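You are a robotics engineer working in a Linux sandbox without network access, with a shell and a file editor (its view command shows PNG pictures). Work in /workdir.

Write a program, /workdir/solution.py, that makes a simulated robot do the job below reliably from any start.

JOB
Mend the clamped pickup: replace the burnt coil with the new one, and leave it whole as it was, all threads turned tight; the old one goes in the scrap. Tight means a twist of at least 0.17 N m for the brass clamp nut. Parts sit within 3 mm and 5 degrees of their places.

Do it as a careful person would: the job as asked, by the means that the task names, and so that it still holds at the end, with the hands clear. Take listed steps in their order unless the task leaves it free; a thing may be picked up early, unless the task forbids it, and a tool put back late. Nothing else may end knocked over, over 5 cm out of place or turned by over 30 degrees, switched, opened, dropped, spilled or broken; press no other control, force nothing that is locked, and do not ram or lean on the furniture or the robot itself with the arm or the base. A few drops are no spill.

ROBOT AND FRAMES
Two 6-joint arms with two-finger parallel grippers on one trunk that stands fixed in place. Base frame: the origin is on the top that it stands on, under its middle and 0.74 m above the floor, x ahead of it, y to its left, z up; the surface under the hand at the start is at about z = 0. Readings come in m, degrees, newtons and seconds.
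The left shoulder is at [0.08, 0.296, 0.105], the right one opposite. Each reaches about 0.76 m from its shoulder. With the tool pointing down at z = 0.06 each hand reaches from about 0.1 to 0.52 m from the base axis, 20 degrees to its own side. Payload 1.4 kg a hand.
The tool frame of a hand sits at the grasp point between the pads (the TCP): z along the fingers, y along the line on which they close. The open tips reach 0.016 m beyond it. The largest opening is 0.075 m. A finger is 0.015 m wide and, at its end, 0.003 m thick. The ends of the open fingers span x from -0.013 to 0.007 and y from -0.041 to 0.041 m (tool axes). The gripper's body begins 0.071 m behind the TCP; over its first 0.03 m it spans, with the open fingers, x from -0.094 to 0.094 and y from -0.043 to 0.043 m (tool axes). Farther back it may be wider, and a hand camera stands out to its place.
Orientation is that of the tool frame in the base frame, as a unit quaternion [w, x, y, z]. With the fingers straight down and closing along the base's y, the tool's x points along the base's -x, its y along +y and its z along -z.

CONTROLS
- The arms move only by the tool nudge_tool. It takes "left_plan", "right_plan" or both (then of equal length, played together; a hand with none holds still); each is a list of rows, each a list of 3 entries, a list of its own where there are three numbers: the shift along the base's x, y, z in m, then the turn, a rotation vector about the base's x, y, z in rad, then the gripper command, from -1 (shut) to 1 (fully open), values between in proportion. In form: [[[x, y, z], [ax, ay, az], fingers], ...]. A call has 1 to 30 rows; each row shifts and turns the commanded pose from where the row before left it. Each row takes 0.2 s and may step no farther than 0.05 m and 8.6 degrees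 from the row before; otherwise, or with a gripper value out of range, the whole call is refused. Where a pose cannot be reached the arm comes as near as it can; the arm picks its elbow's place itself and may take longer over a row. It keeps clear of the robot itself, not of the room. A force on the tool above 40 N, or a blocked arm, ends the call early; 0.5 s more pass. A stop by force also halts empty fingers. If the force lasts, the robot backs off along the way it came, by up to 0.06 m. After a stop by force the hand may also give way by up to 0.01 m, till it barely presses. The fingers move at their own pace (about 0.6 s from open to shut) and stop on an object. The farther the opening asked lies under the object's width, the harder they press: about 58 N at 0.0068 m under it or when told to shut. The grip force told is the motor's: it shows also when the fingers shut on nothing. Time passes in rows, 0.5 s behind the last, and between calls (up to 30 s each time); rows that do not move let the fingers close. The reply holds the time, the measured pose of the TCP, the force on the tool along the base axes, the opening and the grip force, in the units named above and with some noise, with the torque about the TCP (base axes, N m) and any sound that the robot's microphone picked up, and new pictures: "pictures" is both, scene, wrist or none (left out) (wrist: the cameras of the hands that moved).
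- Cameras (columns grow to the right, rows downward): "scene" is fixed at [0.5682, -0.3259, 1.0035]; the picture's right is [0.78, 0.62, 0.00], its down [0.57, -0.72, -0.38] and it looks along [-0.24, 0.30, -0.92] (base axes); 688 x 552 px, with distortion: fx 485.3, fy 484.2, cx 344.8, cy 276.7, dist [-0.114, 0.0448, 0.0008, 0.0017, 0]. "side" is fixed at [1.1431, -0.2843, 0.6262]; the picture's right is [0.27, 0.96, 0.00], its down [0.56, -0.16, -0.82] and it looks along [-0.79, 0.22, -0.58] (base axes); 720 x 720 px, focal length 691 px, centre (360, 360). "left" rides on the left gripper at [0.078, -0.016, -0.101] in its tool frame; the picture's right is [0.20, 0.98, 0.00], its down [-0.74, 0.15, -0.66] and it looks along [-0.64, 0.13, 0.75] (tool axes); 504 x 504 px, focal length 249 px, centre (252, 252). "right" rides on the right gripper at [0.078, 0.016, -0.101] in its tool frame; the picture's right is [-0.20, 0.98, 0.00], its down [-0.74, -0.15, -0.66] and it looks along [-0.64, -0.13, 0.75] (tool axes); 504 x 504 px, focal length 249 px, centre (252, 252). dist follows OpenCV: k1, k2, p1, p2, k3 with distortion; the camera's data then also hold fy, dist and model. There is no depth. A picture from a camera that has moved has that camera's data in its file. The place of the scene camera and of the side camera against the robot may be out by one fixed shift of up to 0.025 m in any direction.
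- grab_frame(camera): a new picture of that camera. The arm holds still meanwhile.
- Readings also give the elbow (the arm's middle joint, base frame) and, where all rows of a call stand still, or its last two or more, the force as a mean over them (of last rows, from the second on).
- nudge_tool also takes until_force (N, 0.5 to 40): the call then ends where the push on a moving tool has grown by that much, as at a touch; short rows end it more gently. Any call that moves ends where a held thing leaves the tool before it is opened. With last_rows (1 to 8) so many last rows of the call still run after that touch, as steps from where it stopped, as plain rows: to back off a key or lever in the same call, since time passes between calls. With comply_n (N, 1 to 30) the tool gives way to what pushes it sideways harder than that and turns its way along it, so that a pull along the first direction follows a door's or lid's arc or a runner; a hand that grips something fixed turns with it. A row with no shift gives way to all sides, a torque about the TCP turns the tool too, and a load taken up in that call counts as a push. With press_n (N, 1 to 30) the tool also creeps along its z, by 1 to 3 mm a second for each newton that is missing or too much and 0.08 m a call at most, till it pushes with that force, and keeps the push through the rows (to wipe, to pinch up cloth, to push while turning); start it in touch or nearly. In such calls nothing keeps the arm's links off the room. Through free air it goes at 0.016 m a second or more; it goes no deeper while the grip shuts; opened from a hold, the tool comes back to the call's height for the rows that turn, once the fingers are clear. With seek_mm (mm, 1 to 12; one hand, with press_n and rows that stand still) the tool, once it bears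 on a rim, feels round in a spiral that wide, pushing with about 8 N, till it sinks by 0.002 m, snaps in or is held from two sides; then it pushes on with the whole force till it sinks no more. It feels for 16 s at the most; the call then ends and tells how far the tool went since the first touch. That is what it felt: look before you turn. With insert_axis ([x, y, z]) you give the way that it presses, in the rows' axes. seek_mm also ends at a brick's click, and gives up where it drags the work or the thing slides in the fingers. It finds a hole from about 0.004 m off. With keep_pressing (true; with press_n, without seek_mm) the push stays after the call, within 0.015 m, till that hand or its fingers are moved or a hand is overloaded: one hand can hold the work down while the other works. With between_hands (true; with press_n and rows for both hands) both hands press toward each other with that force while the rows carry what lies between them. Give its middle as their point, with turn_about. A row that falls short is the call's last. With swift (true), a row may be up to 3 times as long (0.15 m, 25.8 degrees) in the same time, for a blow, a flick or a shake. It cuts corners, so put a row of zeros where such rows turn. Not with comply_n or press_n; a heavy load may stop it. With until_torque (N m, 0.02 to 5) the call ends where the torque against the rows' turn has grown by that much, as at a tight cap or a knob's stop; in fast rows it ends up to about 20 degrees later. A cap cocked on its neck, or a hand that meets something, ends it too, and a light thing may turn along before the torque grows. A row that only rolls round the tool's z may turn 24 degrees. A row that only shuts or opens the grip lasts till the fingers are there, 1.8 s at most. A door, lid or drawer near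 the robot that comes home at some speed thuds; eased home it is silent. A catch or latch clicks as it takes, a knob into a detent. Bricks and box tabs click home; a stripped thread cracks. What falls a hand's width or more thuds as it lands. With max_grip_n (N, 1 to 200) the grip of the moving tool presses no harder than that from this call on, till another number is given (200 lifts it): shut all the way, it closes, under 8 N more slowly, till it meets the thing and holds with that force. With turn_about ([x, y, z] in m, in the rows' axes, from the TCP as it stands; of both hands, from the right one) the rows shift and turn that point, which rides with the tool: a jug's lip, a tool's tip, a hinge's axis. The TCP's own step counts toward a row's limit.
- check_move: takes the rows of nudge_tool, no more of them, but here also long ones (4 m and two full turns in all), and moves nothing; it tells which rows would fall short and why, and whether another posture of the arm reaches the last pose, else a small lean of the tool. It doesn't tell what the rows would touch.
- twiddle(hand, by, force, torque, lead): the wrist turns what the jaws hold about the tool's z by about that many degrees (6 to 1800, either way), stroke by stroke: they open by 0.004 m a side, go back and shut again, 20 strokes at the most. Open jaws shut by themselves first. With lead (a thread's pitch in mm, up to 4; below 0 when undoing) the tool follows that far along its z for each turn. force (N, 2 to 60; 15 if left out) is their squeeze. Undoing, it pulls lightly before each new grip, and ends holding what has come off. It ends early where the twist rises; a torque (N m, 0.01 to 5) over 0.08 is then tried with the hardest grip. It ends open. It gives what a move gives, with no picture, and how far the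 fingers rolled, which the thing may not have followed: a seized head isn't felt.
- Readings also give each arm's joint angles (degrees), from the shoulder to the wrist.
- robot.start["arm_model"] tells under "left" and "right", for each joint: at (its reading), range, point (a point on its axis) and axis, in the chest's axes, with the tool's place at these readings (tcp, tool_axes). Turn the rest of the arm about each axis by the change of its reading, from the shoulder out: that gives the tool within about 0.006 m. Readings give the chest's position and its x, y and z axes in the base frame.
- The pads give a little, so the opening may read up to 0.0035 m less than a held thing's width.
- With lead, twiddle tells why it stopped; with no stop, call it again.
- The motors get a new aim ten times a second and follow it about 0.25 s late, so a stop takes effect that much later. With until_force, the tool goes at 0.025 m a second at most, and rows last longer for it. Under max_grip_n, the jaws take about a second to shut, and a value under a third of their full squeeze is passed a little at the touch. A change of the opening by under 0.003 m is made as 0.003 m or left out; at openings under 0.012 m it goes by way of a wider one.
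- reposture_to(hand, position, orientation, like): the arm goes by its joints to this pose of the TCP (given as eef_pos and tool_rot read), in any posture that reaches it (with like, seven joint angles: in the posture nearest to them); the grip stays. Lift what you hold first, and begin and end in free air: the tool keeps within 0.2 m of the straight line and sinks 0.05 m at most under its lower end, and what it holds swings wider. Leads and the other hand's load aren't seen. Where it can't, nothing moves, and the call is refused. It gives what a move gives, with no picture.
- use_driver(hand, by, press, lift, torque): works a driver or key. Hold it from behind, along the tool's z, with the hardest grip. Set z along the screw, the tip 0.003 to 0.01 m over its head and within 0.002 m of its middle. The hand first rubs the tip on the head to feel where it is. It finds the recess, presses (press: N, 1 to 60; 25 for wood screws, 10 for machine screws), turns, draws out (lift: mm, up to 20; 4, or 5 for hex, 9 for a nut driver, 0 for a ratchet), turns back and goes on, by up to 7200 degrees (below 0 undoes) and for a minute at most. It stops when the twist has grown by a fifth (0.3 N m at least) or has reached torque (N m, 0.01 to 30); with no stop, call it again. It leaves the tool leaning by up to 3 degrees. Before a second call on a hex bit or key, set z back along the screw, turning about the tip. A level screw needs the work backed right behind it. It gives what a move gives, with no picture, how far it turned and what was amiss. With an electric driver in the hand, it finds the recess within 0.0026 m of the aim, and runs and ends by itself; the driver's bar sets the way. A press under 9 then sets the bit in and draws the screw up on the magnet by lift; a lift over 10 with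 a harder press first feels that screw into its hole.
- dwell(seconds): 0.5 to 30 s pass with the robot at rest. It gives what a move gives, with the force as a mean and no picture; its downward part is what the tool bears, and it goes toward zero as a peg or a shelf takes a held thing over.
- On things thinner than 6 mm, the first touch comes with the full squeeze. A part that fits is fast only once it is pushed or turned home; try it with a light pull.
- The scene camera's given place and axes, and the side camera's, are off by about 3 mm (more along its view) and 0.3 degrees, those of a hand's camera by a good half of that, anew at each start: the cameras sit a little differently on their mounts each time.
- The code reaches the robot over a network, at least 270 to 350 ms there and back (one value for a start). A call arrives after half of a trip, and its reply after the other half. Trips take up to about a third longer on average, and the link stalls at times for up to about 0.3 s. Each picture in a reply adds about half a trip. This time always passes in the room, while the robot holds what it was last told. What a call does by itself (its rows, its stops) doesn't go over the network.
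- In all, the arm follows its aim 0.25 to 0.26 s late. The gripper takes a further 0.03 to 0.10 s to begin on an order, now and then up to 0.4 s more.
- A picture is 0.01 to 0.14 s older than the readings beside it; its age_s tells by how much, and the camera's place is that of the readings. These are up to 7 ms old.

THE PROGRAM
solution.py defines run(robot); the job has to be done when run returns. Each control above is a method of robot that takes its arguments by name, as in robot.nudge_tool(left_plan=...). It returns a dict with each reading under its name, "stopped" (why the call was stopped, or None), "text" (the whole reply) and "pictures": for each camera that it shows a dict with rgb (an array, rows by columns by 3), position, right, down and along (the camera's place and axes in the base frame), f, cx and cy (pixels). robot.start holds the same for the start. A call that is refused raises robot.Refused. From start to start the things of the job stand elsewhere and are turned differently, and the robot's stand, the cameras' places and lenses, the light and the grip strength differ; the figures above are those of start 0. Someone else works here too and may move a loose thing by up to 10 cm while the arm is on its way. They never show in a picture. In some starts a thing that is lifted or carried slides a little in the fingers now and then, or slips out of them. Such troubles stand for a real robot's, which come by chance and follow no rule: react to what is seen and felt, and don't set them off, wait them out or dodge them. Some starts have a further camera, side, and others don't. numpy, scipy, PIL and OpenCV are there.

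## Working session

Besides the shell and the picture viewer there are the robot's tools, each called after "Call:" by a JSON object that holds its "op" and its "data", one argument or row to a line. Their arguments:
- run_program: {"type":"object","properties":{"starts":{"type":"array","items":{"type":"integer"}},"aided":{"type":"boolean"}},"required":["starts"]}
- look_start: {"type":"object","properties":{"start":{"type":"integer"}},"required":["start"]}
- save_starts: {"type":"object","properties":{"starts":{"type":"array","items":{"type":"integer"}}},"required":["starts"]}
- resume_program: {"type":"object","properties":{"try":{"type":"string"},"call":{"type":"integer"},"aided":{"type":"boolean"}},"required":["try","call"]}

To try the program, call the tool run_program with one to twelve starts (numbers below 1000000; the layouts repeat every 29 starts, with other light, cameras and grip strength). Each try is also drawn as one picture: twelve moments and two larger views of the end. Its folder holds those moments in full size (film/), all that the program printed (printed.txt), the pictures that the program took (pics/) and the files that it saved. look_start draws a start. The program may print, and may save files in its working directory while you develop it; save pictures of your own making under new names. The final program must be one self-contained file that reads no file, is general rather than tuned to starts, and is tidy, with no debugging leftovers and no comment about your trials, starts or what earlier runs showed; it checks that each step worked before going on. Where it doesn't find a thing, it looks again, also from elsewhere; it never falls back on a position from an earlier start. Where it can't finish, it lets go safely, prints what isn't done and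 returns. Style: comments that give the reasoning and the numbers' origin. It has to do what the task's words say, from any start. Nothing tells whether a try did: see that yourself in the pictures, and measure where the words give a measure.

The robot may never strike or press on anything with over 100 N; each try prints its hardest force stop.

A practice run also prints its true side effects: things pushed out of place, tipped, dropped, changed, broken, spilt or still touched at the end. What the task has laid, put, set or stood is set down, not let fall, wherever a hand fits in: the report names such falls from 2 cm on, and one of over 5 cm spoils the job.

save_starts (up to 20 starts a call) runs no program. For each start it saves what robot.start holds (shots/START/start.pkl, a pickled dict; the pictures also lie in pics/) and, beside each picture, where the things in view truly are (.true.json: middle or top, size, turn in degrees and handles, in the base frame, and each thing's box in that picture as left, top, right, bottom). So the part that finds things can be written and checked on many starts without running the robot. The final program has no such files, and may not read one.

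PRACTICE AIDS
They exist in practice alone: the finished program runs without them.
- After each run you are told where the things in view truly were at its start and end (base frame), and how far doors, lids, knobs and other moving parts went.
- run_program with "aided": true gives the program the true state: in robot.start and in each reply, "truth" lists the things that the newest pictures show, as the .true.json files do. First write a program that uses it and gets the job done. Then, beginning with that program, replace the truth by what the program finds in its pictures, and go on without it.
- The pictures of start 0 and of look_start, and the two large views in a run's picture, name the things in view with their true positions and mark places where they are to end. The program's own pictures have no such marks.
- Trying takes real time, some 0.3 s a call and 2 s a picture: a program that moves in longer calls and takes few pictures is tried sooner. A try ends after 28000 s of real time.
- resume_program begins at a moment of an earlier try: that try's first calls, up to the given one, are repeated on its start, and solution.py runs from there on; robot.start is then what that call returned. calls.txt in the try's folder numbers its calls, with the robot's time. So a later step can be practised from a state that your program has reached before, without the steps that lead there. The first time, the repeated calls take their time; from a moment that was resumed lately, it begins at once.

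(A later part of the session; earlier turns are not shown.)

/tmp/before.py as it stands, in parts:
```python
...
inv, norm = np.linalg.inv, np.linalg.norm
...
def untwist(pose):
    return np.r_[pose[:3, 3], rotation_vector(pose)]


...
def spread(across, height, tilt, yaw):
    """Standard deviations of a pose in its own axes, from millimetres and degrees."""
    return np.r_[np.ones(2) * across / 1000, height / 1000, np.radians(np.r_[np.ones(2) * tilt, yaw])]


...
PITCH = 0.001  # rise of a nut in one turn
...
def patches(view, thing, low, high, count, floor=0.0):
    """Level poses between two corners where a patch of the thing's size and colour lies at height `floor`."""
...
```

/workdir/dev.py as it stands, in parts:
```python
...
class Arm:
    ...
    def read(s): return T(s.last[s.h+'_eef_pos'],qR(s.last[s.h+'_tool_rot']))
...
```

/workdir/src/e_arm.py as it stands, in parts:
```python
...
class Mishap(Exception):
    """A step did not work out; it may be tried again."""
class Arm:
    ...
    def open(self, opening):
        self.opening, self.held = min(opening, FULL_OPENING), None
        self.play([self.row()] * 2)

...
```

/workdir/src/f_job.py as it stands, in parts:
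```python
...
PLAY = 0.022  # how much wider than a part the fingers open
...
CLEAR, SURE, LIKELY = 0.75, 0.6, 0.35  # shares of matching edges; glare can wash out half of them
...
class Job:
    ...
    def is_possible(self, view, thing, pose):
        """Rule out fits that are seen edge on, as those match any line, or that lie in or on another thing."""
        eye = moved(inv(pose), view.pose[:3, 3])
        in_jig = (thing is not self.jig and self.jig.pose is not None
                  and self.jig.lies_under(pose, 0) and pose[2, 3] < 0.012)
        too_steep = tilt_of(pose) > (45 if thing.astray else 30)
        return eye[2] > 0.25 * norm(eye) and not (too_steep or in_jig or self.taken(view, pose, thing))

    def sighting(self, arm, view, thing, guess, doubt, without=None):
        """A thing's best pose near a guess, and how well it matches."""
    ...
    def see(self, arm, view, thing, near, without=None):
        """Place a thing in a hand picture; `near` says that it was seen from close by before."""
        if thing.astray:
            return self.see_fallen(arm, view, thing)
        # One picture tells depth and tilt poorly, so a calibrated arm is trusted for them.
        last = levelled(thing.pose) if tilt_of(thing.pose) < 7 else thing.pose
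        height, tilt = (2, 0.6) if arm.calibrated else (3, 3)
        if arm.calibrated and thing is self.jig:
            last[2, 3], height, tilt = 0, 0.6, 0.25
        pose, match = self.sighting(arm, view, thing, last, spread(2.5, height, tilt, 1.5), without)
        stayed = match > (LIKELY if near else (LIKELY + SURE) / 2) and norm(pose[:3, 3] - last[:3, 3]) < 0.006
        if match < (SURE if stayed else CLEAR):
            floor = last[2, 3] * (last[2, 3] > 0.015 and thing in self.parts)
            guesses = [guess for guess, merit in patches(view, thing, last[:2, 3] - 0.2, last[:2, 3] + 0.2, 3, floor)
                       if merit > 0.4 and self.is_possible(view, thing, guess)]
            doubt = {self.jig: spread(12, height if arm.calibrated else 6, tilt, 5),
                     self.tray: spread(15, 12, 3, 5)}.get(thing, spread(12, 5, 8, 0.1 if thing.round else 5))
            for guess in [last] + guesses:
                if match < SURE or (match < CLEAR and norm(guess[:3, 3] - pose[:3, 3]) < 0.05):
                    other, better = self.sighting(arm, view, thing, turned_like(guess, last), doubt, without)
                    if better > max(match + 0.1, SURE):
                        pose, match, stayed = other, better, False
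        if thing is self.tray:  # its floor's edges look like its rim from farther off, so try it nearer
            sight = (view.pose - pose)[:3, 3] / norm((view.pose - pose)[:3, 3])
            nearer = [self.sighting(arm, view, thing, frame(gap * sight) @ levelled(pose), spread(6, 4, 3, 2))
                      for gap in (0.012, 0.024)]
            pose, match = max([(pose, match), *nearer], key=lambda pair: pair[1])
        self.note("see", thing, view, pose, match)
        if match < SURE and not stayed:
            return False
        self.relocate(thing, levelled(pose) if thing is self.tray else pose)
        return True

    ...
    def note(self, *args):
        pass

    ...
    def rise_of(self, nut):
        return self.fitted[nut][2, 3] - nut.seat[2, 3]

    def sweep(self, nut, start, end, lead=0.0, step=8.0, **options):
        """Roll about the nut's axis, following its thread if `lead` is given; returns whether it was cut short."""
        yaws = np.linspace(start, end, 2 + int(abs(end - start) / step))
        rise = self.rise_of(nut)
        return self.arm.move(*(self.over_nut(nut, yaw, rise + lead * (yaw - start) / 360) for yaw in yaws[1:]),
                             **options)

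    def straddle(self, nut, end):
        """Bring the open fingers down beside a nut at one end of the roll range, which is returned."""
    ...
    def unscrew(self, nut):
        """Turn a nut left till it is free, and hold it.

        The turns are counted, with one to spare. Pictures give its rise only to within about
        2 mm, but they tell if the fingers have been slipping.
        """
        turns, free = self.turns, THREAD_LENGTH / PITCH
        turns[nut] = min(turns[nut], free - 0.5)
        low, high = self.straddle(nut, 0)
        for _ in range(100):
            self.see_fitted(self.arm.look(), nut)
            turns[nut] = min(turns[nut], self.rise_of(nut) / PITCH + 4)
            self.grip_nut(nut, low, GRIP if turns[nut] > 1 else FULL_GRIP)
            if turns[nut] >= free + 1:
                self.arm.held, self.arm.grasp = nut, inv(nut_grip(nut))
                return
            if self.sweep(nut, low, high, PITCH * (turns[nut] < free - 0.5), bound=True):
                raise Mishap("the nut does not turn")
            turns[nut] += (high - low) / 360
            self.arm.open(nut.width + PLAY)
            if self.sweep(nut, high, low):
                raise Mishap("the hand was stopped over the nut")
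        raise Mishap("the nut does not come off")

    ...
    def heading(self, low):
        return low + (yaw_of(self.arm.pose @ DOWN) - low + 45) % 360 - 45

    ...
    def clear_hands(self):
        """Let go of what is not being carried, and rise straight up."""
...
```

```bash
cd /workdir && cat src/a_head.py src/e_arm.py; cat build.py; cat stub_full.py
```

```text
"""Replace the burnt coil of the clamped pickup."""

import re
from contextlib import suppress
from functools import cached_property

import cv2
import numpy as np
from scipy.optimize import least_squares
from scipy.spatial.transform import Rotation


# ---------------------------------------------------------------- an arm

FULL_OPENING, FULL_GRIP = 0.075, 200
TIP = 0.016  # how far the fingertips reach beyond the TCP
ROW_TURN = np.radians(8.3)  # just under the limit for a row
DOWN = frame(axes=np.diag([-1.0, 1.0, -1.0]))
EASY_REACH = 0.33  # distance from a shoulder at which an upright hand has room to spare
TUCKED = (-28, 108, 78, 90, 0)  # joints 2 to 6 with the hand 0.2 m up and 0.18 m from the shoulder
LEAST_BEND = 29  # the elbow is straight at 14 degrees; near that, its friction reads as a force of 40 N
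ELBOW_SWING = 0.12  # a wall may run along the bench's edge, 0.18 m from a shoulder, and the elbow is 0.1 m thick

# Corners of a shut finger's outline in the tool frame: inner edge (0, 1), tip (2), outer edge (3),
# and where that ends on the finger nearer to the camera (4) and on the farther one (5).
FINGER = np.array([[-48.6, 3.0, -27.7], [-12.5, 0.8, 12.3], [4.0, 4.1, 16.8],
                   [4.1, 8.8, -10.1], [6.4, 24.1, -51.9], [0.6, 27.9, -44.1]]) / 1000
BODY_ROW = 345  # the gripper's body fills a hand picture from this row down


def hand_points(opening):
    """Points in the tool frame that outline the fingers and the gripper's body."""
    half = opening / 2
    finger = np.r_[np.linspace([-0.013, half + 0.003, TIP], [-0.072, half + 0.02, -0.055], 10),
                   np.linspace([-0.013, half, TIP], [-0.075, half + 0.004, -0.055], 10),
                   np.linspace([0.007, half + 0.004, TIP], [0.005, half + 0.009, -0.01], 4),
                   np.linspace([0.005, half + 0.009, -0.01], [0.008, half + 0.028, -0.05], 6)]
    body = grid(np.linspace(-0.094, 0.094, 11), np.linspace(-0.043, 0.043, 5), [-0.071, -0.1]).reshape(-1, 3)
    return np.r_[finger, finger * [1, -1, 1], body]


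class Mishap(Exception):
    """A step did not work out; it may be tried again."""


class Arm:
    """One arm with its gripper and camera.

    The joints read a few degrees off. `offsets` holds the estimate of that, and all poses
    that go in and out of this class are corrected by it.
    """

    def __init__(self, robot, side):
        self.robot, self.side, self.reply = robot, side, robot.start
        model = robot.start["arm_model"][side]
        chest = frame(robot.start["chest position"], np.transpose(robot.start["chest axes"]))
        self.moving = np.ptp(model["range"], axis=1) > 0
        axes = np.array(model["axis"])[self.moving] @ chest[:3, :3].T
        self.axes = axes / norm(axes, axis=1, keepdims=True)
        self.pivots = moved(chest, model["point"])[self.moving]
        self.rest = np.array(model["at"])[self.moving]
        self.rest_pose = chest @ frame(model["tcp"], rotation(rotation_vector(np.transpose(model["tool_axes"]))))
        self.limits = np.array(model["range"])[self.moving].T
        self.limits[0, 2] = LEAST_BEND
        self.offsets = np.zeros(6)
        self.calibrated = False
        self.mount = inv(self.read_pose) @ camera_pose(robot.start["pictures"][side])
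        self.mount_checks = []
        self.aim = self.read_pose
        self.opening = self.reading("gripper_width")
        self.home = self.angles
        self.held = self.grasp = None  # the thing in the fingers and its pose in the tool frame
        self.snags = []  # poses at which the hand has been stopped or has missed

    def reading(self, name):
        return self.reply[f"{self.side}_{name}"]

    @property
    def angles(self):
        return np.array(self.reading("joint angles"))[self.moving]

    @property
    def read_pose(self):
        return frame(self.reading("eef_pos"), Rotation.from_quat(np.roll(self.reading("tool_rot"), -1)).as_matrix())

    @property
    def pose(self):
        return self.corrected(self.read_pose, self.angles, self.offsets)

    def corrected(self, read_pose, angles, offsets):
        (plain, true), _ = self.forward(np.array([angles, angles + offsets]))
        return true @ inv(plain) @ read_pose

    def forward(self, angles):
        """Tool poses and their Jacobians for rows of joint angles."""
        poses = np.tile(np.eye(4), (len(angles), 1, 1))
        link, axes, pivots = poses.copy(), [], []
        for axis, pivot, turn in zip(self.axes, self.pivots, np.radians(angles - self.rest).T):
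            axes.append(poses[:, :3, :3] @ axis)
            pivots.append(poses[:, :3, :3] @ pivot + poses[:, :3, 3])
            link[:, :3, :3] = rotation(turn[:, None] * axis)
            link[:, :3, 3] = pivot - link[:, :3, :3] @ pivot
            poses = poses @ link
        poses = poses @ self.rest_pose
        columns = [np.c_[np.cross(axis, poses[:, :3, 3] - pivot), axis] for axis, pivot in zip(axes, pivots)]
        return poses, np.stack(columns, axis=2)

    def elbows(self, angles):
        """The elbow's place for rows of joint angles."""
        places = self.pivots[2]
        for joint in (1, 0):
            turns = np.radians(angles - self.rest)[:, joint, None] * self.axes[joint]
            places = Rotation.from_rotvec(turns).apply(places - self.pivots[joint]) + self.pivots[joint]
        return places

    def solve(self, goals, margin=4.0):
        """Joint angles for tool poses, and whether each is reached with room to spare.

        That is `margin` degrees inside the joints' limits, and as many millimetres inside the elbow's swing.
        """
        goals = np.asarray(goals)
        # Start facing the goal, with the wrist's last two joints in the middle of their ranges.
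        angles = np.tile(np.r_[self.rest[:4], 90, 0], (len(goals), 1))
        away, at_rest = goals[:, :2, 3] - self.pivots[0, :2], self.rest_pose[:2, 3] - self.pivots[0, :2]
        angles[:, 0] += np.degrees(np.arctan2(away[:, 1], away[:, 0])
                                   - np.arctan2(at_rest[1], at_rest[0])) * self.axes[0, 2]
        weights = np.repeat([1, 0.15], 3)  # a radian counts as much as the hand is long
        for _ in range(30):
            poses, slopes = self.forward(angles + self.offsets)
            turn = Rotation.from_matrix(goals[:, :3, :3] @ poses[:, :3, :3].transpose(0, 2, 1)).as_rotvec()
            error, slopes = np.c_[goals[:, :3, 3] - poses[:, :3, 3], turn] * weights, slopes * weights[:, None]
            if abs(error).max() < 2e-5:
                break
            across = slopes.transpose(0, 2, 1)
            change = np.degrees(np.linalg.solve(across @ slopes + 1e-4 * np.eye(6), across @ error[..., None])[..., 0])
            change /= np.maximum(1, abs(change).max(axis=1, keepdims=True) / 15)
            angles = np.clip(angles + change, self.limits[0] + margin, self.limits[1] - margin)
        widest = np.maximum(abs(self.pivots[0, 1]) + ELBOW_SWING - margin / 1000, abs(goals[:, 1, 3]))
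        return angles, (norm(error, axis=1) < 0.001) & (abs(self.elbows(angles + self.offsets)[:, 1]) < widest)

    def rows_to(self, goals, start, stride, swing=ROW_TURN):
        """Rows that lead the command from `start` through the goals, and the pose they end at."""
        angles, _ = self.solve(goals, 0)
        plain, true = self.forward(angles)[0], self.forward(angles + self.offsets)[0]
        rows = []
        for pose in plain @ inv(true) @ np.asarray(goals):
            shift, turn = pose[:3, 3] - start[:3, 3], rotation_vector(pose @ inv(start))
            count = int(max(norm(shift) / stride, norm(turn) / swing)) + 1
            rows += [self.row(shift / count, turn / count)] * count
            start = pose
        return rows, start

    def row(self, shift=(0, 0, 0), turn=(0, 0, 0)):
        fingers = np.clip(2 * self.opening / FULL_OPENING - 1, -1, 1)
        return [[float(value) for value in shift], [float(value) for value in turn], float(fingers)]

    def play(self, rows, **options):
        """Run rows; returns whether they were cut short."""
        for first in range(0, len(rows), 30):
            self.reply = self.robot.nudge_tool(**{f"{self.side}_plan": rows[first:first + 30]}, **options)
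            cut_short = bool(self.reply["stopped"]) or "out of reach" in self.reply["text"]
            if cut_short:
                self.aim = self.read_pose
                break
        if self.held and ("left the tool" in self.reply["text"]
                          or self.reading("gripper_width") < 0.3 * self.held.width):
            lost, self.held = self.held, None
            lost.pose, lost.astray = None, True
            raise Mishap(f"the {lost.name} slipped out of the fingers")
        return cut_short

    def move(self, *goals, stride=0.03, bound=False, **options):
        """Move through the goals; returns whether the move was cut short.

        A free hand steps from where it is, which takes out the joints' lag. One that is `bound`
        by something fixed steps from its last command, so that the push does not build up.
        """
        rows, self.aim = self.rows_to(goals, self.aim if bound else self.read_pose, stride)
        return self.play(rows + [self.row()], **options)

    def settle(self, goal, within=0.0007):
        """Friction holds the joints off their aim, so step again by what is missing."""
        for _ in range(4):
            if self.move(goal, stride=0.015):
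                self.snags.append(goal)
                raise Mishap(f"the {self.side} hand was stopped short of its aim")
            missing = goal[:3, 3] - self.pose[:3, 3]
            if self.reading("contact_force")[2] > 10 and missing[2] < 0:  # it stands on something: ease off
                self.move(lifted(self.pose, 0.004))
                break
            if norm(missing) < within:
                break

    def route(self, goal, height):
        """Up to `height`, across on the joints' own arc, which keeps the roll in range, and down."""
        start = self.pose
        (end,), (reached,) = self.solve([goal], 0)
        if not reached:
            self.snags.append(goal)
            raise Mishap(f"the {self.side} arm cannot reach where it has to go")
        count = 2 + int(abs(end - self.angles).max() / 7)
        poses = self.forward(np.linspace(self.angles, end, count) + self.offsets)[0]
        poses[:, 2, 3] = np.linspace(max(start[2, 3], height), max(goal[2, 3], height), count)
        angles, _ = self.solve(self.drawn_in(poses[int(start[2, 3] > height):]), 1)
        return [*self.forward(angles + self.offsets)[0], goal]  # where a joint is at its end, the hand gives way

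    def drawn_in(self, poses):
        """The poses, moved toward the shoulder where they would stretch the arm."""
        poses = np.array(poses)
        for _ in range(8):
            stretched = ~self.solve(poses, 1)[1] & (norm(poses[:, :2, 3] - self.pivots[0, :2], axis=1) > EASY_REACH)
            if not stretched.any():
                break
            poses[stretched, :2, 3] += 0.015 * (self.pivots[0, :2] - poses[stretched, :2, 3])
        return poses

    def is_clear(self, *goals):
        """The robot's own check of poses, which knows of its mast, its base and the other arm."""
        angles, _ = self.solve(goals[:1], 0)
        halfway = self.pose_at(*(angles[0] + self.angles) / 2)  # keeps the roll's direction
        rows, _ = self.rows_to([lifted(halfway, 0.02), *goals], self.read_pose, np.inf, np.inf)
        verdict = self.robot.check_move(**{f"{self.side}_plan": rows}).get(f"{self.side} hand would fall short", "")
        return set(re.findall(r"\d+", verdict.split("(")[0])) <= {"1"}

    def pose_at(self, *angles):
        return self.forward(np.array([angles]) + self.offsets)[0][0]

    @property
    def at_home(self):
        return abs(self.angles - self.home).max() < 5

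    def travel(self, goal, height):
        """The start pose may be close beside something tall, so the arm tucks in before it swings away."""
        if self.at_home:
            self.cross(self.pose_at(self.home[0], *TUCKED), height)
        self.cross(goal, height)

    def go_home(self, height):
        if not self.at_home:
            self.cross(self.pose_at(self.home[0], *TUCKED), height)
            self.cross(self.pose_at(*self.home), height)

    def cross(self, goal, height):
        self.move(*self.route(goal, height), stride=0.035)
        if "robot's body" in self.reply["text"]:  # farther ahead there is room to swing round
            ahead = level(x=0.08)
            start, end = (lifted(pose, max(0, height - pose[2, 3])) for pose in (self.pose, goal))
            if not self.move(start, ahead @ start):
                self.move(*self.route(ahead @ end, height), end, goal)
        if self.reply["stopped"] or norm((goal - self.pose)[:3, 3]) > 0.025:  # it may trail by a centimetre
            self.snags.append(goal)
            raise Mishap(f"the {self.side} hand was stopped on its way")

    def open(self, opening):
        self.opening, self.held = min(opening, FULL_OPENING), None
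        self.play([self.row()] * 2)

    def shut(self, force):
        self.opening = 0.0
        self.play([self.row()] * 3, max_grip_n=force)
        return self.reading("gripper_width")

    def finger_outlines(self):
        """Both fingers' corners, the one on the camera's side first."""
        corners = FINGER + [0, self.reading("gripper_width") / 2, 0]
        near = np.sign(self.mount[1, 3])
        return corners[[0, 1, 2, 3, 4]] * [1, near, 1], corners[[0, 1, 2, 3, 5]] * [1, -near, 1]

    def look(self):
        picture = self.robot.grab_frame(camera=self.side)["pictures"][self.side]
        if len(self.mount_checks) < 5 and self.reading("gripper_width") > FULL_OPENING - 0.001:
            self.check_mount(View(picture, self.mount))
        pose = self.pose
        view = View(picture, pose @ self.mount)
        view.clear[BODY_ROW:] = 0
        for corners in self.finger_outlines():
            roots = [corners[4] + [0.005, 0, -0.025], corners[4] * [0, 1, 0] + [-0.07, 0, -0.07],
                     [-0.07, corners[0, 1], -0.05]]
            view.blank(moved(pose, np.r_[corners, roots]))
        return view

    def check_mount(self, view):
        """The camera sits a millimetre or two off its given place; the open fingers show where."""
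        wires = [Wire(part) for corners in self.finger_outlines() for part in (corners[:2], corners[2:])]
        seen, match = fit(view, wires, np.eye(4), np.eye(4), spread(2, 2, 0.1, 0.1), reaches=(8, 6, 4, 3, 2, 1.5))
        if match > 0.75:
            self.mount_checks.append(self.mount[:3, 3] - seen[:3, 3])
            self.mount = frame(np.median(self.mount_checks, axis=0), self.mount[:3, :3])

    def calibrate(self, sightings):
        """Find the joint offsets with which all sightings show one level thing standing on the bench.

        A sighting is the read pose, the joint angles and the thing's pose in the tool frame.
        Backlash leaves about 1.2 mm and 0.5 degrees unexplained; offsets are about 2 degrees.
        """
        def misfit(values):
            errors = [untwist(inv(self.corrected(read_pose, angles, values[:6]))
                              @ level(*values[6:8], 0, values[8]) @ inv(seen)) / spread(1.2, 1.2, 0.5, 0.5)
                      for read_pose, angles, seen in sightings]
            return np.concatenate(errors + [values[:6] / 2])

        first = sightings[0][0] @ sightings[0][2]
        values = least_squares(misfit, np.r_[self.offsets, first[:2, 3], yaw_of(first)], loss="soft_l1", f_scale=2).x
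        self.offsets = values[:6]
        return level(*values[6:8], 0, values[8])


import glob,re
text=''.join(open(f).read() for f in sorted(glob.glob('/workdir/src/[a-z]_*.py')))
text=re.sub(r'    def note\(self, \*args\):\n        pass\n\n','',text)
text=re.sub(r'^ *self\.note\(.*\n','',text,flags=re.M)
assert 'note(' not in text
text=re.sub(r'\n{4,}','\n\n\n',text)
compile(text,'solution.py','exec')
open('/workdir/solution.py','w').write(text)
print(len(text.split('\n')),'lines; longest',max(map(len,text.split('\n'))))
import sys;sys.path.insert(0,'/workdir')
from dev2 import *
def run(robot): full(robot)
```

```bash
cd /workdir && cat dev2.py | head -120; echo ------; cat rep284c.py; echo -----; cat lg.sh; ls runs | tail -22; ls runs/077_start284 | head -20
```

```text
"""Development wrapper: logs, overlay pictures and state for resuming."""
import sys,glob,types,pickle,time,os
sys.path.insert(0,'/workdir')
core=types.ModuleType('core');sys.modules['core']=core
for f in sorted(glob.glob('/workdir/src/[a-z]_*.py')): exec(compile(open(f).read(),f,'exec'),core.__dict__)
from core import *
del run
np.set_printoptions(precision=1,suppress=True,linewidth=200)
def vec(M): return np.r_[M[:3,3]*1000,np.degrees(rotation_vector(M))]
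LOG=None
def log(*a):
    global LOG
    if LOG is None: LOG=open('log.txt','w',buffering=1)
    print(*a,file=LOG)
class Spy:
    def __init__(s,robot,n=0): s.r=robot;s.start=robot.start;s.n=n;s.truth=[];s.k=0;s.cmd={h:np.array(robot.start[h+'_eef_pos']) for h in('left','right')} if robot.start else {}
    def __getattr__(s,name):
        if name=='Refused': return s.r.Refused
        def f(**k):
            r=getattr(s.r,name)(**k);s.n+=1;s.truth=r.get('truth',s.truth);fr=sys._getframe(1);who=[]
            while fr and len(who)<4:
                if fr.f_code.co_name not in('play','move'): who.append(fr.f_code.co_name)
                fr=fr.f_back
            h=k.get('hand') or ('left' if 'left_plan' in k else 'right')
            if h+'_eef_pos' in r:
                if name=='nudge_tool': s.cmd[h]=s.cmd[h]+np.sum([x[0] for x in k[h+'_plan']],axis=0)
                if r['stopped'] or 'out of reach' in r['text']: s.cmd[h]=np.array(r[h+'_eef_pos'])
                extra=[x for x in r['text'].split('\n') if not x.startswith(('left_','right_','time_s','chest','left joints','right joints'))]
                log(f"[{s.n}] {'<'.join(who[:3])} t={r['time_s']} {h[0]} p={np.array(r[h+'_eef_pos'])*1000} F={r[h+'_contact_force']} M={r[h+'_wrist_torque']} w={r[h+'_gripper_width']} j7={r[h+'_joint angles'][6]} el={r[h+'_joint angles'][3]} E={np.array(r[h+'_elbow'])*1000} lead={(s.cmd[h]-r[h+'_eef_pos'])*1000}",*extra)
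            elif name=='check_move' and 'short' in r['text']: log(f'[{s.n}] check',r['text'][:300])
            return r
        return f
def overlay(view,shape,M,z=2):
    im=cv2.resize(view.image.astype(np.uint8)[...,::-1],None,fx=z,fy=z,interpolation=cv2.INTER_CUBIC)
    P,_=outline_of(shape,M,view.pose[:3,3]);P=moved(M,P);ok=view.clear[view.cells(P)]>0
    for a in (view.pixels(P[ok])+.5)*z-.5: cv2.circle(im,tuple(np.round(a*16).astype(int).tolist()),14,(0,0,255),-1,cv2.LINE_AA,4)
    return im[:760]
def note(job,kind,*a):
    spy=job.robot;os.makedirs('dbg',exist_ok=True)
    if kind=='error': log('      error',np.r_[a[0][:3]*1000,np.degrees(a[0][3:])])
    elif kind=='map':
        (m,b),away,used=a;im=np.zeros(m.shape+(3,),np.uint8);im[m]=(0,160,0);im[b]=(80,40,160);im[~away]//=2;im[used]=255
        cv2.imwrite(f'dbg/{spy.n:04d}_map.png',cv2.resize(im[::-1,::-1],None,fx=3,fy=3,interpolation=cv2.INTER_NEAREST))
    elif kind=='say': log('     ',*a)
    else:
        thing,view,pose,match=a
        log(f'   [{spy.n}] {kind} {thing.name}{"" if thing.upright else " SIDE" if thing.sideways else " OVER"} {match:.2f} at {pose[:3,3]*1000} yaw {yaw_of(pose):.1f} tilt {tilt_of(pose):.1f}'+(f' rel {vec(inv(job.jig.pose)@pose)}' if kind=='fitted' else ''))
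        cv2.imwrite(f'dbg/{spy.n:04d}_{kind}_{thing.name.replace(" ","")}.jpg',overlay(view,job.jig_shape() if thing is job.jig else thing.shape,pose),[1,88])
Job.note=note
View.__getstate__=lambda s:{k:(v.astype(np.uint8) if k=='image' else v) for k,v in s.__dict__.items() if k not in('edge_maps','colours','earlier')}
def _set(s,d): s.__dict__.update(d);s.earlier=None;s.image=s.image.astype(np.float32)
View.__setstate__=_set
def save(job,tag=''):
    spy=job.robot;job.robot=None
    for a in job.arms:a.robot=None
    pickle.dump(job,open(f'state_{spy.n}.pkl','wb'));log(f'=== state {spy.n} {tag}');job.robot=spy
    for a in job.arms:a.robot=spy
def load(robot,run,n):
    job=pickle.load(open(f'/workdir/runs/{run}/state_{n}.pkl','rb'));spy=job.robot=Spy(robot,n)
    for a in job.arms:a.robot=spy;a.limits[0,2]=LEAST_BEND;a.__dict__.setdefault("snags",[])
    job.__dict__.setdefault('cameras',['scene']);job.__dict__.setdefault('roll_ranges',{});job.__dict__.setdefault('turns',dict.fromkeys(job.nuts,0.0))
    for t,S in((job.jig,[JIG]),(job.tray,[TRAY]),(job.burnt,COILS),(job.coil,COILS),(job.cover,COVERS),(job.bar,BARS),(job.nuts[0],NUTS),(job.nuts[1],NUTS)):
        k=[x is t.shape for x in t.shapes].index(True) if hasattr(t,'shapes') else 0
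        t.__dict__.setdefault('slant',0);t.__dict__.setdefault('leads',0);t.__dict__.setdefault('handled',t in job.parts and t not in job.fitted and t is not job.coil);t.shapes=S;t.lie(S[k])
    return job
def tell(job,*names):
    for t in job.robot.truth:
        if any(n in t['name'] for n in names): log('      truth',t['name'],t.get('centre'),t['yaw'],t.get('tilt'),t.get('size'))
def full(robot,job=None,first=0,last=99):
    job=job or Job(Spy(robot))
    try:
        for k,(name,step,*parts) in enumerate(job.steps()):
            if first<=k<=last: job.step=k;job.attempt(step,*parts);tell(job,'jig',*[p.name.split()[-1] for p in parts]);save(job,f'{k} {name}')
        print('done')
    except Exception as e:
        import traceback;log(traceback.format_exc());print('FAILED',name,repr(e))
    job.withdraw()
def inject(seed,p=0.4):
    """Practice only: let held parts fall at random moments."""
    rng=np.random.default_rng(seed);play=Arm.play;done=set()
    def f(arm,rows,**o):
        who=sys._getframe(2).f_code.co_name;job=f.job;key=(getattr(job,'step',0),)
        if arm.held and who=='cross' and key not in done and rng.random()<p:
            done.add(key);k=int(rng.integers(1,len(rows)+1));play(arm,rows[:k],**o);log(f'DROP {arm.held.name} from',(arm.pose@arm.grasp)[:3,3]*1000)
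            arm.opening=arm.held.width+0.008;play(arm,[arm.row()]*3);arm.opening=0;name=arm.held.name.split()[-1]
            try: return play(arm,[arm.row()]*4)
            finally: arm.robot.grab_frame(camera='scene');tell(job,name,'jig')
        return play(arm,rows,**o)
    Arm.play=f;return f
------
import sys,json;sys.path.insert(0,'/workdir')
from dev2 import *
class R: pass
r=R(); r.start=pickle.load(open('shots/284/start.pkl','rb'));r.n=0
job=Job(r); arm=job.arm=job.arms[0];mount0=arm.mount.copy()
def load(n,width):
    d=f'runs/076_start284/pics/{n:03d}_left'
    pic=json.load(open(d+'.json'));pic['rgb']=cv2.imread(d+'.png')[...,::-1]
    read=camera_pose(pic)@inv(mount0);o=arm.offsets;arm.offsets=np.zeros(6)
    ang=arm.solve([read],-5)[0][0];arm.offsets=o
    rep=dict(r.start);full=np.array(rep['left_joint angles'],float);full[arm.moving]=ang
    rep['left_joint angles']=full;rep['left_eef_pos']=read[:3,3];rep['left_tool_rot']=np.roll(Rotation.from_matrix(read[:3,:3]).as_quat(),1)
    rep['left_gripper_width']=width;arm.reply=rep
    r.grab_frame=lambda camera:{'pictures':{'left':pic}}
    return arm.look()
s0=Job.sighting
def s(self,*a,**k):
    p,m=s0(self,*a,**k);print('      sighting',vec(p),round(m,2));return p,m
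job.jig.pose=level(0.178,0.2,0,96);job.relocate(job.jig,job.jig.pose)
ims=[]
for near,n in((False,6),(True,10)):
    view=load(n,0.075);(n,job.see(arm,view,job.jig,near))
    sightings=[(arm.read_pose,arm.angles,inv(arm.pose)@job.jig.pose)];job.jig.pose=arm.calibrate(sightings);('  ',vec(job.jig.pose),arm.offsets)
for n in(15,18,21,123,125,128):
    view=load(n,0.075);ok=job.see(arm,view,job.jig,False);(n,ok);ims.append(overlay(view,job.jig_shape(),job.jig.pose,1)[:400])
    if ok:
        sightings.append((arm.read_pose,arm.angles,inv(arm.pose)@job.jig.pose));job.jig.pose=arm.calibrate(sightings);('  ',vec(job.jig.pose),arm.offsets)
arm.calibrated=True;job.relocate(job.jig,job.jig.pose)
for n in(132,136,147,156,160,165,169,178,181,187):
    view=load(n,0.0465)
    try: job.see_jig(view,job.nuts[0])
    except Mishap as e: print(e);break
    ('  ',vec(job.jig.pose),'nut in tool',1000*moved(inv(arm.pose),job.nuts[0].pose[:3,3]));ims.append(overlay(view,job.jig_shape(),job.jig.pose,1)[:400])
while len(ims)%4: ims.append(np.zeros_like(ims[0]))
cv2.imwrite('m284c.png',np.vstack([np.hstack(ims[i:i+4]) for i in range(0,len(ims),4)]))


print('--- profile')
import time
del job.fitted[job.nuts[0]];job.nuts[0].pose=None
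nut=job.nuts[1];arm.calibrated=True
job.relocate(job.jig,level(0.160,0.2045,0,96.4));ims=[]
for n in (382,384,392,400,408,417,426,433,442,451,460,470,478,486,496,504,506,516,520,545,557,565,571):
    view=load(n,0.0465);last=levelled(job.jig.pose);last[2,3]=0
    t=time.process_time()
    best,m=job.sighting(arm,view,job.jig,last,spread(12,0.6,0.25,5),nut);t=time.process_time()-t
    job.relocate(job.jig,best);job.see_fitted(view,nut);best=levelled(job.jig.pose);best[2,3]=0
    out=[]
    for dx in (-16,-11,-7,0,7,11,16):
        p,mm=job.sighting(arm,view,job.jig,best@level(dx/1000),spread(2.5,0.6,0.25,1.5),nut)
        out.append(f"{(inv(best)@p)[0,3]*1000:3.0f}({mm:.2f})")
    pad=moved(inv(job.jig.pose@job.fitted[nut]),moved(arm.pose,PAD))*1000
    print(n,f'{m:.2f} {t:.2f}s',vec(best)[[0,1,5]],'pad in nut',pad,*out)
-----
#!/bin/bash
# lg.sh run from to [pattern]
awk -v a=$2 -v b=$3 '{ if (match($0,/\[[0-9]+\]/)) n=substr($0,RSTART+1,RLENGTH-2)+0; if (n>=a && n<=b) print }' runs/$1/log.txt | grep -E "${4:-.}" | sed -E -e 's/ t=[0-9.]+//' -e 's/ M=\[[^]]*\]//' -e 's/<attempt//; s/<run//' -e 's/stopped in row ([0-9]+) \([a-z ]*\): (the )?(.{14}).*/STOP\1 \3/' -e 's/  +/ /g' | cut -c1-${W:-140}
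074_start279
075_start275
076_start280
076_start281
076_start282
076_start283
076_start284
076_start285
076_start286
076_start287
076_start288
076_start289
077_start284
079_start284
080_start284
081_start284
082_start284
083_start284
084_start284
085_start284
086_start284
087_start284
calls.txt
dbg
film
film.png
log.txt
pics
printed.txt
solution.py
state_1061.pkl
state_112.pkl
state_1121.pkl
state_207.pkl
state_398.pkl
state_417.pkl
state_436.pkl
state_454.pkl
state_488.pkl
state_513.pkl
state_539.pkl
state_633.pkl
```

```bash
cd /workdir && grep -n "def locate" -A32 src/d_vision.py; grep -n "^def fit" -A48 src/d_vision.py; grep -n "def edge_match" -A14 src/d_vision.py
```

```text
137:def locate(view, shape, guess, doubt, others=()):
138-    starts = [guess] + likely_poses(view, shape, guess, doubt, others)
139-    return max((fit(view, shape, start, guess, doubt, others) for start in starts), key=lambda pair: pair[1])
140-
141-
142-def edge_match(view, shape, pose):
143-    """The share of a shape's edges that match with the pose just as it is."""
144-    return fit(view, shape, pose, pose, np.full(6, 1e-6), reaches=(2,))[1]
145-
146-
147-def colour_match(view, thing, pose):
148-    """How much more of the thing's colour shows just inside its top rim than just outside."""
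149-    block = thing.shape[0]
150-    inside, outside = (view.share(thing.colour, moved(pose, block.points + UP * block.top + gap * block.normals))
151-                       for gap in (-0.003, 0.005))
152-    return max(0, np.nansum(inside - outside)) / max(10, np.isfinite(inside - outside).sum())
153-
154-
155-def is_printed(view, thing, pose):
156-    """The leaflet shows the parts too, but with paper all round them."""
157-    half = np.array([thing.length, thing.width]) / 2
158-    around = grid(*map(steps, half + 0.024, (0.004, 0.004)), 0).reshape(-1, 3)
159-    shares = view.share(paper, moved(pose, around[(abs(around[:, :2]) > half + 0.008).any(axis=1)]))
160-    return np.nansum(shares) > 0.75 * np.isfinite(shares).sum()
161-
162-
163-def is_phantom(view, thing, pose, blocks):
164-    """Whether a fit lacks the thing's colour, or the blocks' edges that it should hide show through it."""
165-    eye = view.pose[:3, 3]
166-    top = grid(steps(thing.length / 2 - 0.003, 0.002), steps(thing.width / 2 - 0.003, 0.002), thing.height)
167-    top = moved(pose, top.reshape(-1, 3))
168-    # Glare can wash out all of a thing's colour, but against the blocks it may as well be theirs.
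169-    washed_out = np.median(view.image[view.cells(top)], axis=1) > GLARE
115:def fit(view, shape, start, guess, doubt, others=(), reaches=(6, 4, 3, 2, 1.5, 1.5)):
116-    """Pull a shape's edges onto the picture's; returns the pose and the share of edges that match."""
117-    pose = start
118-    for reach in reaches:
119-        points, directions = outline_of(shape, pose, view.pose[:3, 3], others)
120-        seen = view.clear[view.cells(moved(pose, points))] > 0
121-        if seen.sum() < max(15, 0.25 * len(points)):
122-            return pose, 0.0
123-        points = points[seen]
124-        pixels, normals = view.trace(pose, points, directions[seen])
125-        gaps, strength = view.nearest_edges(pixels, normals, reach)
126-        slopes = np.stack([np.sum((view.pixels(moved(pose @ twist(1e-5 * axis), points)) - pixels) * normals, axis=1)
127-                           for axis in np.eye(6)], axis=1) / 1e-5
128-        strayed, change = untwist(inv(guess) @ pose), np.zeros(6)
129-        for _ in range(6):
130-            weights = np.clip((strength - 8) / 30, 0, 1) / (1 + ((gaps - slopes @ change) / (0.3 * reach)) ** 2) ** 2
131-            change = np.linalg.solve(slopes.T * weights @ slopes + np.diag(doubt ** -2.0),
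132-                                     slopes.T @ (weights * gaps) - strayed / doubt ** 2)
133-        pose = pose @ twist(change)
134-    return pose, np.mean((abs(gaps - slopes @ change) < 1) & (strength > STRONG_EDGE))
135-
136-
137-def locate(view, shape, guess, doubt, others=()):
138-    starts = [guess] + likely_poses(view, shape, guess, doubt, others)
139-    return max((fit(view, shape, start, guess, doubt, others) for start in starts), key=lambda pair: pair[1])
140-
141-
142-def edge_match(view, shape, pose):
143-    """The share of a shape's edges that match with the pose just as it is."""
144-    return fit(view, shape, pose, pose, np.full(6, 1e-6), reaches=(2,))[1]
145-
146-
147-def colour_match(view, thing, pose):
148-    """How much more of the thing's colour shows just inside its top rim than just outside."""
149-    block = thing.shape[0]
150-    inside, outside = (view.share(thing.colour, moved(pose, block.points + UP * block.top + gap * block.normals))
151-                       for gap in (-0.003, 0.005))
152-    return max(0, np.nansum(inside - outside)) / max(10, np.isfinite(inside - outside).sum())
153-
154-
155-def is_printed(view, thing, pose):
156-    """The leaflet shows the parts too, but with paper all round them."""
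157-    half = np.array([thing.length, thing.width]) / 2
158-    around = grid(*map(steps, half + 0.024, (0.004, 0.004)), 0).reshape(-1, 3)
159-    shares = view.share(paper, moved(pose, around[(abs(around[:, :2]) > half + 0.008).any(axis=1)]))
160-    return np.nansum(shares) > 0.75 * np.isfinite(shares).sum()
161-
162-
163-def is_phantom(view, thing, pose, blocks):
142:def edge_match(view, shape, pose):
143-    """The share of a shape's edges that match with the pose just as it is."""
144-    return fit(view, shape, pose, pose, np.full(6, 1e-6), reaches=(2,))[1]
145-
146-
147-def colour_match(view, thing, pose):
148-    """How much more of the thing's colour shows just inside its top rim than just outside."""
149-    block = thing.shape[0]
150-    inside, outside = (view.share(thing.colour, moved(pose, block.points + UP * block.top + gap * block.normals))
151-                       for gap in (-0.003, 0.005))
152-    return max(0, np.nansum(inside - outside)) / max(10, np.isfinite(inside - outside).sum())
153-
154-
155-def is_printed(view, thing, pose):
156-    """The leaflet shows the parts too, but with paper all round them."""
```

```bash
cd /workdir && python3 - <<'EOF'
p='src/f_job.py';t=open(p).read()
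old='''        pose, match = self.sighting(arm, view, thing, last, spread(2.5, height, tilt, 1.5), without)
        stayed = match > (LIKELY if near else (LIKELY + SURE) / 2) and norm(pose[:3, 3] - last[:3, 3]) < 0.006
        if match < (SURE if stayed else CLEAR):
            floor = last[2, 3] * (last[2, 3] > 0.015 and thing in self.parts)
            guesses = [guess for guess, merit in patches(view, thing, last[:2, 3] - 0.2, last[:2, 3] + 0.2, 3, floor)
                       if merit > 0.4 and self.is_possible(view, thing, guess)]
            doubt = {self.jig: spread(12, height if arm.calibrated else 6, tilt, 5),
                     self.tray: spread(15, 12, 3, 5)}.get(thing, spread(12, 5, 8, 0.1 if thing.round else 5))
'''
new='''        doubt = {self.jig: spread(12, height if arm.calibrated else 6, tilt, 5),
                 self.tray: spread(15, 12, 3, 5)}.get(thing, spread(12, 5, 8, 0.1 if thing.round else 5))
        pose, match = self.sighting(arm, view, thing, last, spread(2.5, height, tilt, 1.5), without)
        if thing is self.jig and match < 0.9:  # its long edges still match when it has slid along them
            other, better = self.sighting(arm, view, thing, last, doubt, without)
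            self.note("say", "WIDE", round(match, 2), round(better, 2), 1000 * untwist(inv(pose) @ other))
            if better > max(match + 0.08, SURE):
                pose, match = other, better
        stayed = match > (LIKELY if near else (LIKELY + SURE) / 2) and norm(pose[:3, 3] - last[:3, 3]) < 0.006
        if match < (SURE if stayed else CLEAR):
            floor = last[2, 3] * (last[2, 3] > 0.015 and thing in self.parts)
            guesses = [guess for guess, merit in patches(view, thing, last[:2, 3] - 0.2, last[:2, 3] + 0.2, 3, floor)
                       if merit > 0.4 and self.is_possible(view, thing, guess)]
'''
assert old in t;t=t.replace(old,new)
old='''            if self.sweep(nut, low, high, PITCH * (turns[nut] < free - 0.5), bound=True):
                raise Mishap("the nut does not turn")
            turns[nut] += (high - low) / 360
            self.arm.open(nut.width + PLAY)
            if self.sweep(nut, high, low):
'''
new='''            threaded, end = turns[nut] < free - 0.5, high
            if self.sweep(nut, low, high, PITCH * threaded, bound=True):
                # At its thread's end the nut stands still, and the fingers may slide round and off it.
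                if threaded or "left the tool" not in self.arm.reply["text"]:
                    raise Mishap("the nut does not turn")
                end = self.heading(low)
            turns[nut] += (high - low) / 360
            self.arm.open(nut.width + PLAY)
            if self.sweep(nut, end, low):
'''
assert old in t;t=t.replace(old,new)
open(p,'w').write(t)
EOF
grep -n "left the tool\|stopped" runs/076_start284/calls.txt | head; grep -h "left the tool" runs/08[0-7]_start284/log.txt runs/07[79]_start284/log.txt | cut -c1-400 | head -5; cat runs/076_start284/printed.txt
```

```text
Trying again: the fingers missed the nut.
Trying again: the left hand was stopped short of its aim.
Trying again: the fingers missed the nut.
Trying again: the left hand was stopped short of its aim.
Trying again: the nut does not turn.
Trying again: the nut does not turn.
Trying again: the nut does not turn.
Trying again: the nut does not turn.
Trying again: the nut does not turn.
Trying again: the fingers missed the nut.
The pickup is mended, and the burnt coil is in the scrap.
```

```bash
cd /workdir && grep -h -o "left the tool.\{0,160\}" runs/*/log.txt | sort | uniq -c | sort -rn | head -5; grep -h "sweep<unscrew" runs/*/log.txt | grep -i "stop\|left the" | cut -c1-420 | head -6; grep -n "left the" runs/076_start284/calls.txt | head -3; sed -n 1,5p runs/076_start284/calls.txt | cut -c1-200; grep -v "nudge_tool *$" runs/076_start284/calls.txt | grep -i "stop" | head -12 | cut -c1-250
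```

```text
     38 left the tool; the commanded pose is now the measured one
[122] sweep<unscrew<take_off t=298.7 l p=[277.3 134.1  77.7] F=[-0.2, 0.4, 0.4] M=[-0.01, -0.09, 0.0] w=0.0 j7=-10.3 stopped in row 14 (left hand): the held thing left the tool; the commanded pose is now the measured one
[131] sweep<unscrew<take_off t=335.7 r p=[ 156.4 -129.9   78.9] F=[0.8, -0.2, -0.1] M=[0.0, -0.05, 0.05] w=0.0 j7=11.3 el=126.7 E=[  36.  -338.   361.1] lead=[0. 0. 0.] stopped in row 13 (right hand): the held thing left the tool; the commanded pose is now the measured one
[144] sweep<unscrew<take_off t=356.6 r p=[ 154.2 -131.2   80. ] F=[2.7, 1.0, 1.4] M=[-0.03, 0.03, -0.02] w=0.0 j7=9.5 el=126.8 E=[  34.9 -340.   359.7] lead=[0. 0. 0.] stopped in row 13 (right hand): the held thing left the tool; the commanded pose is now the measured one
[155] sweep<unscrew<take_off t=375.4 r p=[ 157.2 -130.3   79.7] F=[0.7, -0.4, 0.5] M=[0.02, -0.06, 0.04] w=0.0004 j7=17.3 el=126.8 E=[  33.9 -339.2  360. ] lead=[0. 0. 0.] stopped in row 12 (right hand): the held thing left the tool; the commanded pose is now the measured one
[166] sweep<unscrew<take_off t=394.8 r p=[ 145.4 -123.8   80.3] F=[0.1, -0.6, 0.4] M=[0.03, 0.0, -0.02] w=0.0 j7=-12.8 el=126.4 E=[  41.  -340.7  361.1] lead=[0. 0. 0.] stopped in row 17 (right hand): the held thing left the tool; the commanded pose is now the measured one
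[221] sweep<unscrew<take_off t=364.3 l p=[282.4 194.7  76.6] F=[1.7, -1.6, 1.2] M=[-0.03, -0.03, -0.03] w=0.0 j7=-18.3 el=115.5 E=[ 75.  292.  369.1] lead=[0. 0. 0.] stopped in row 13 (left hand): the held thing left the tool; the commanded pose is now the measured one
1 0.2 s grab_frame
2 2.9 s check_move
3 5.7 s nudge_tool
4 8.1 s nudge_tool
5 8.5 s grab_frame
```

```bash
cd /workdir && python3 - <<'EOF'
p='src/f_job.py';t=open(p).read()
old=t[t.index('            threaded, end = turns[nut]'):t.index('                raise Mishap("the hand was stopped over the nut")\n        raise Mishap("the nut does not come off")')]
new='''            threaded = turns[nut] < free - 0.5
            slid_off = self.sweep(nut, low, high, PITCH * threaded, bound=True)
            if slid_off and threaded:
                raise Mishap("the nut does not turn")
            turns[nut] += (high - low) / 360
            self.arm.open(nut.width + PLAY)
            self.note("say", "turns", round(turns[nut], 2), "of", free, "rise", round(self.rise_of(nut) * 1000, 1))
            if slid_off:  # at its thread's end the nut stands still, and the fingers may slide round and off it
                self.clear_hands()
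                low, high = self.straddle(nut, 0)
            elif self.sweep(nut, high, low):
'''
t=t.replace(old,new);open(p,'w').write(t)
EOF
grep -n "def unscrew" -A34 src/f_job.py; grep -n "THREAD_LENGTH\b.*=\|PITCH.*=" src/c_things.py | head; python3 build.py && cp solution.py sol_cand.py && cp stub_full.py solution.py
```

```text
723:    def unscrew(self, nut):
724-        """Turn a nut left till it is free, and hold it.
725-
726-        The turns are counted, with one to spare. Pictures give its rise only to within about
727-        2 mm, but they tell if the fingers have been slipping.
728-        """
729-        turns, free = self.turns, THREAD_LENGTH / PITCH
730-        turns[nut] = min(turns[nut], free - 0.5)
731-        low, high = self.straddle(nut, 0)
732-        for _ in range(100):
733-            self.see_fitted(self.arm.look(), nut)
734-            turns[nut] = min(turns[nut], self.rise_of(nut) / PITCH + 4)
735-            self.grip_nut(nut, low, GRIP if turns[nut] > 1 else FULL_GRIP)
736-            if turns[nut] >= free + 1:
737-                self.arm.held, self.arm.grasp = nut, inv(nut_grip(nut))
738-                return
739-            threaded = turns[nut] < free - 0.5
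740-            slid_off = self.sweep(nut, low, high, PITCH * threaded, bound=True)
741-            if slid_off and threaded:
742-                raise Mishap("the nut does not turn")
743-            turns[nut] += (high - low) / 360
744-            self.arm.open(nut.width + PLAY)
745-            self.note("say", "turns", round(turns[nut], 2), "of", free, "rise", round(self.rise_of(nut) * 1000, 1))
746-            if slid_off:  # at its thread's end the nut stands still, and the fingers may slide round and off it
747-                self.clear_hands()
748-                low, high = self.straddle(nut, 0)
749-            elif self.sweep(nut, high, low):
750-                raise Mishap("the hand was stopped over the nut")
751-        raise Mishap("the nut does not come off")
752-
753-    def run_down(self, nut):
754-        """Turn a nut right till it is about a turn short of the bar; pressed at one end alone, the bar would tip."""
755-        turns, jams = self.turns, 0
756-        low, high = self.straddle(nut, 1)
757-        for _ in range(100):
8:PITCH = 0.001  # rise of a nut in one turn
9:THREAD_LENGTH = 0.006  # a nut that has risen so far is free
1884 lines; longest 120
```

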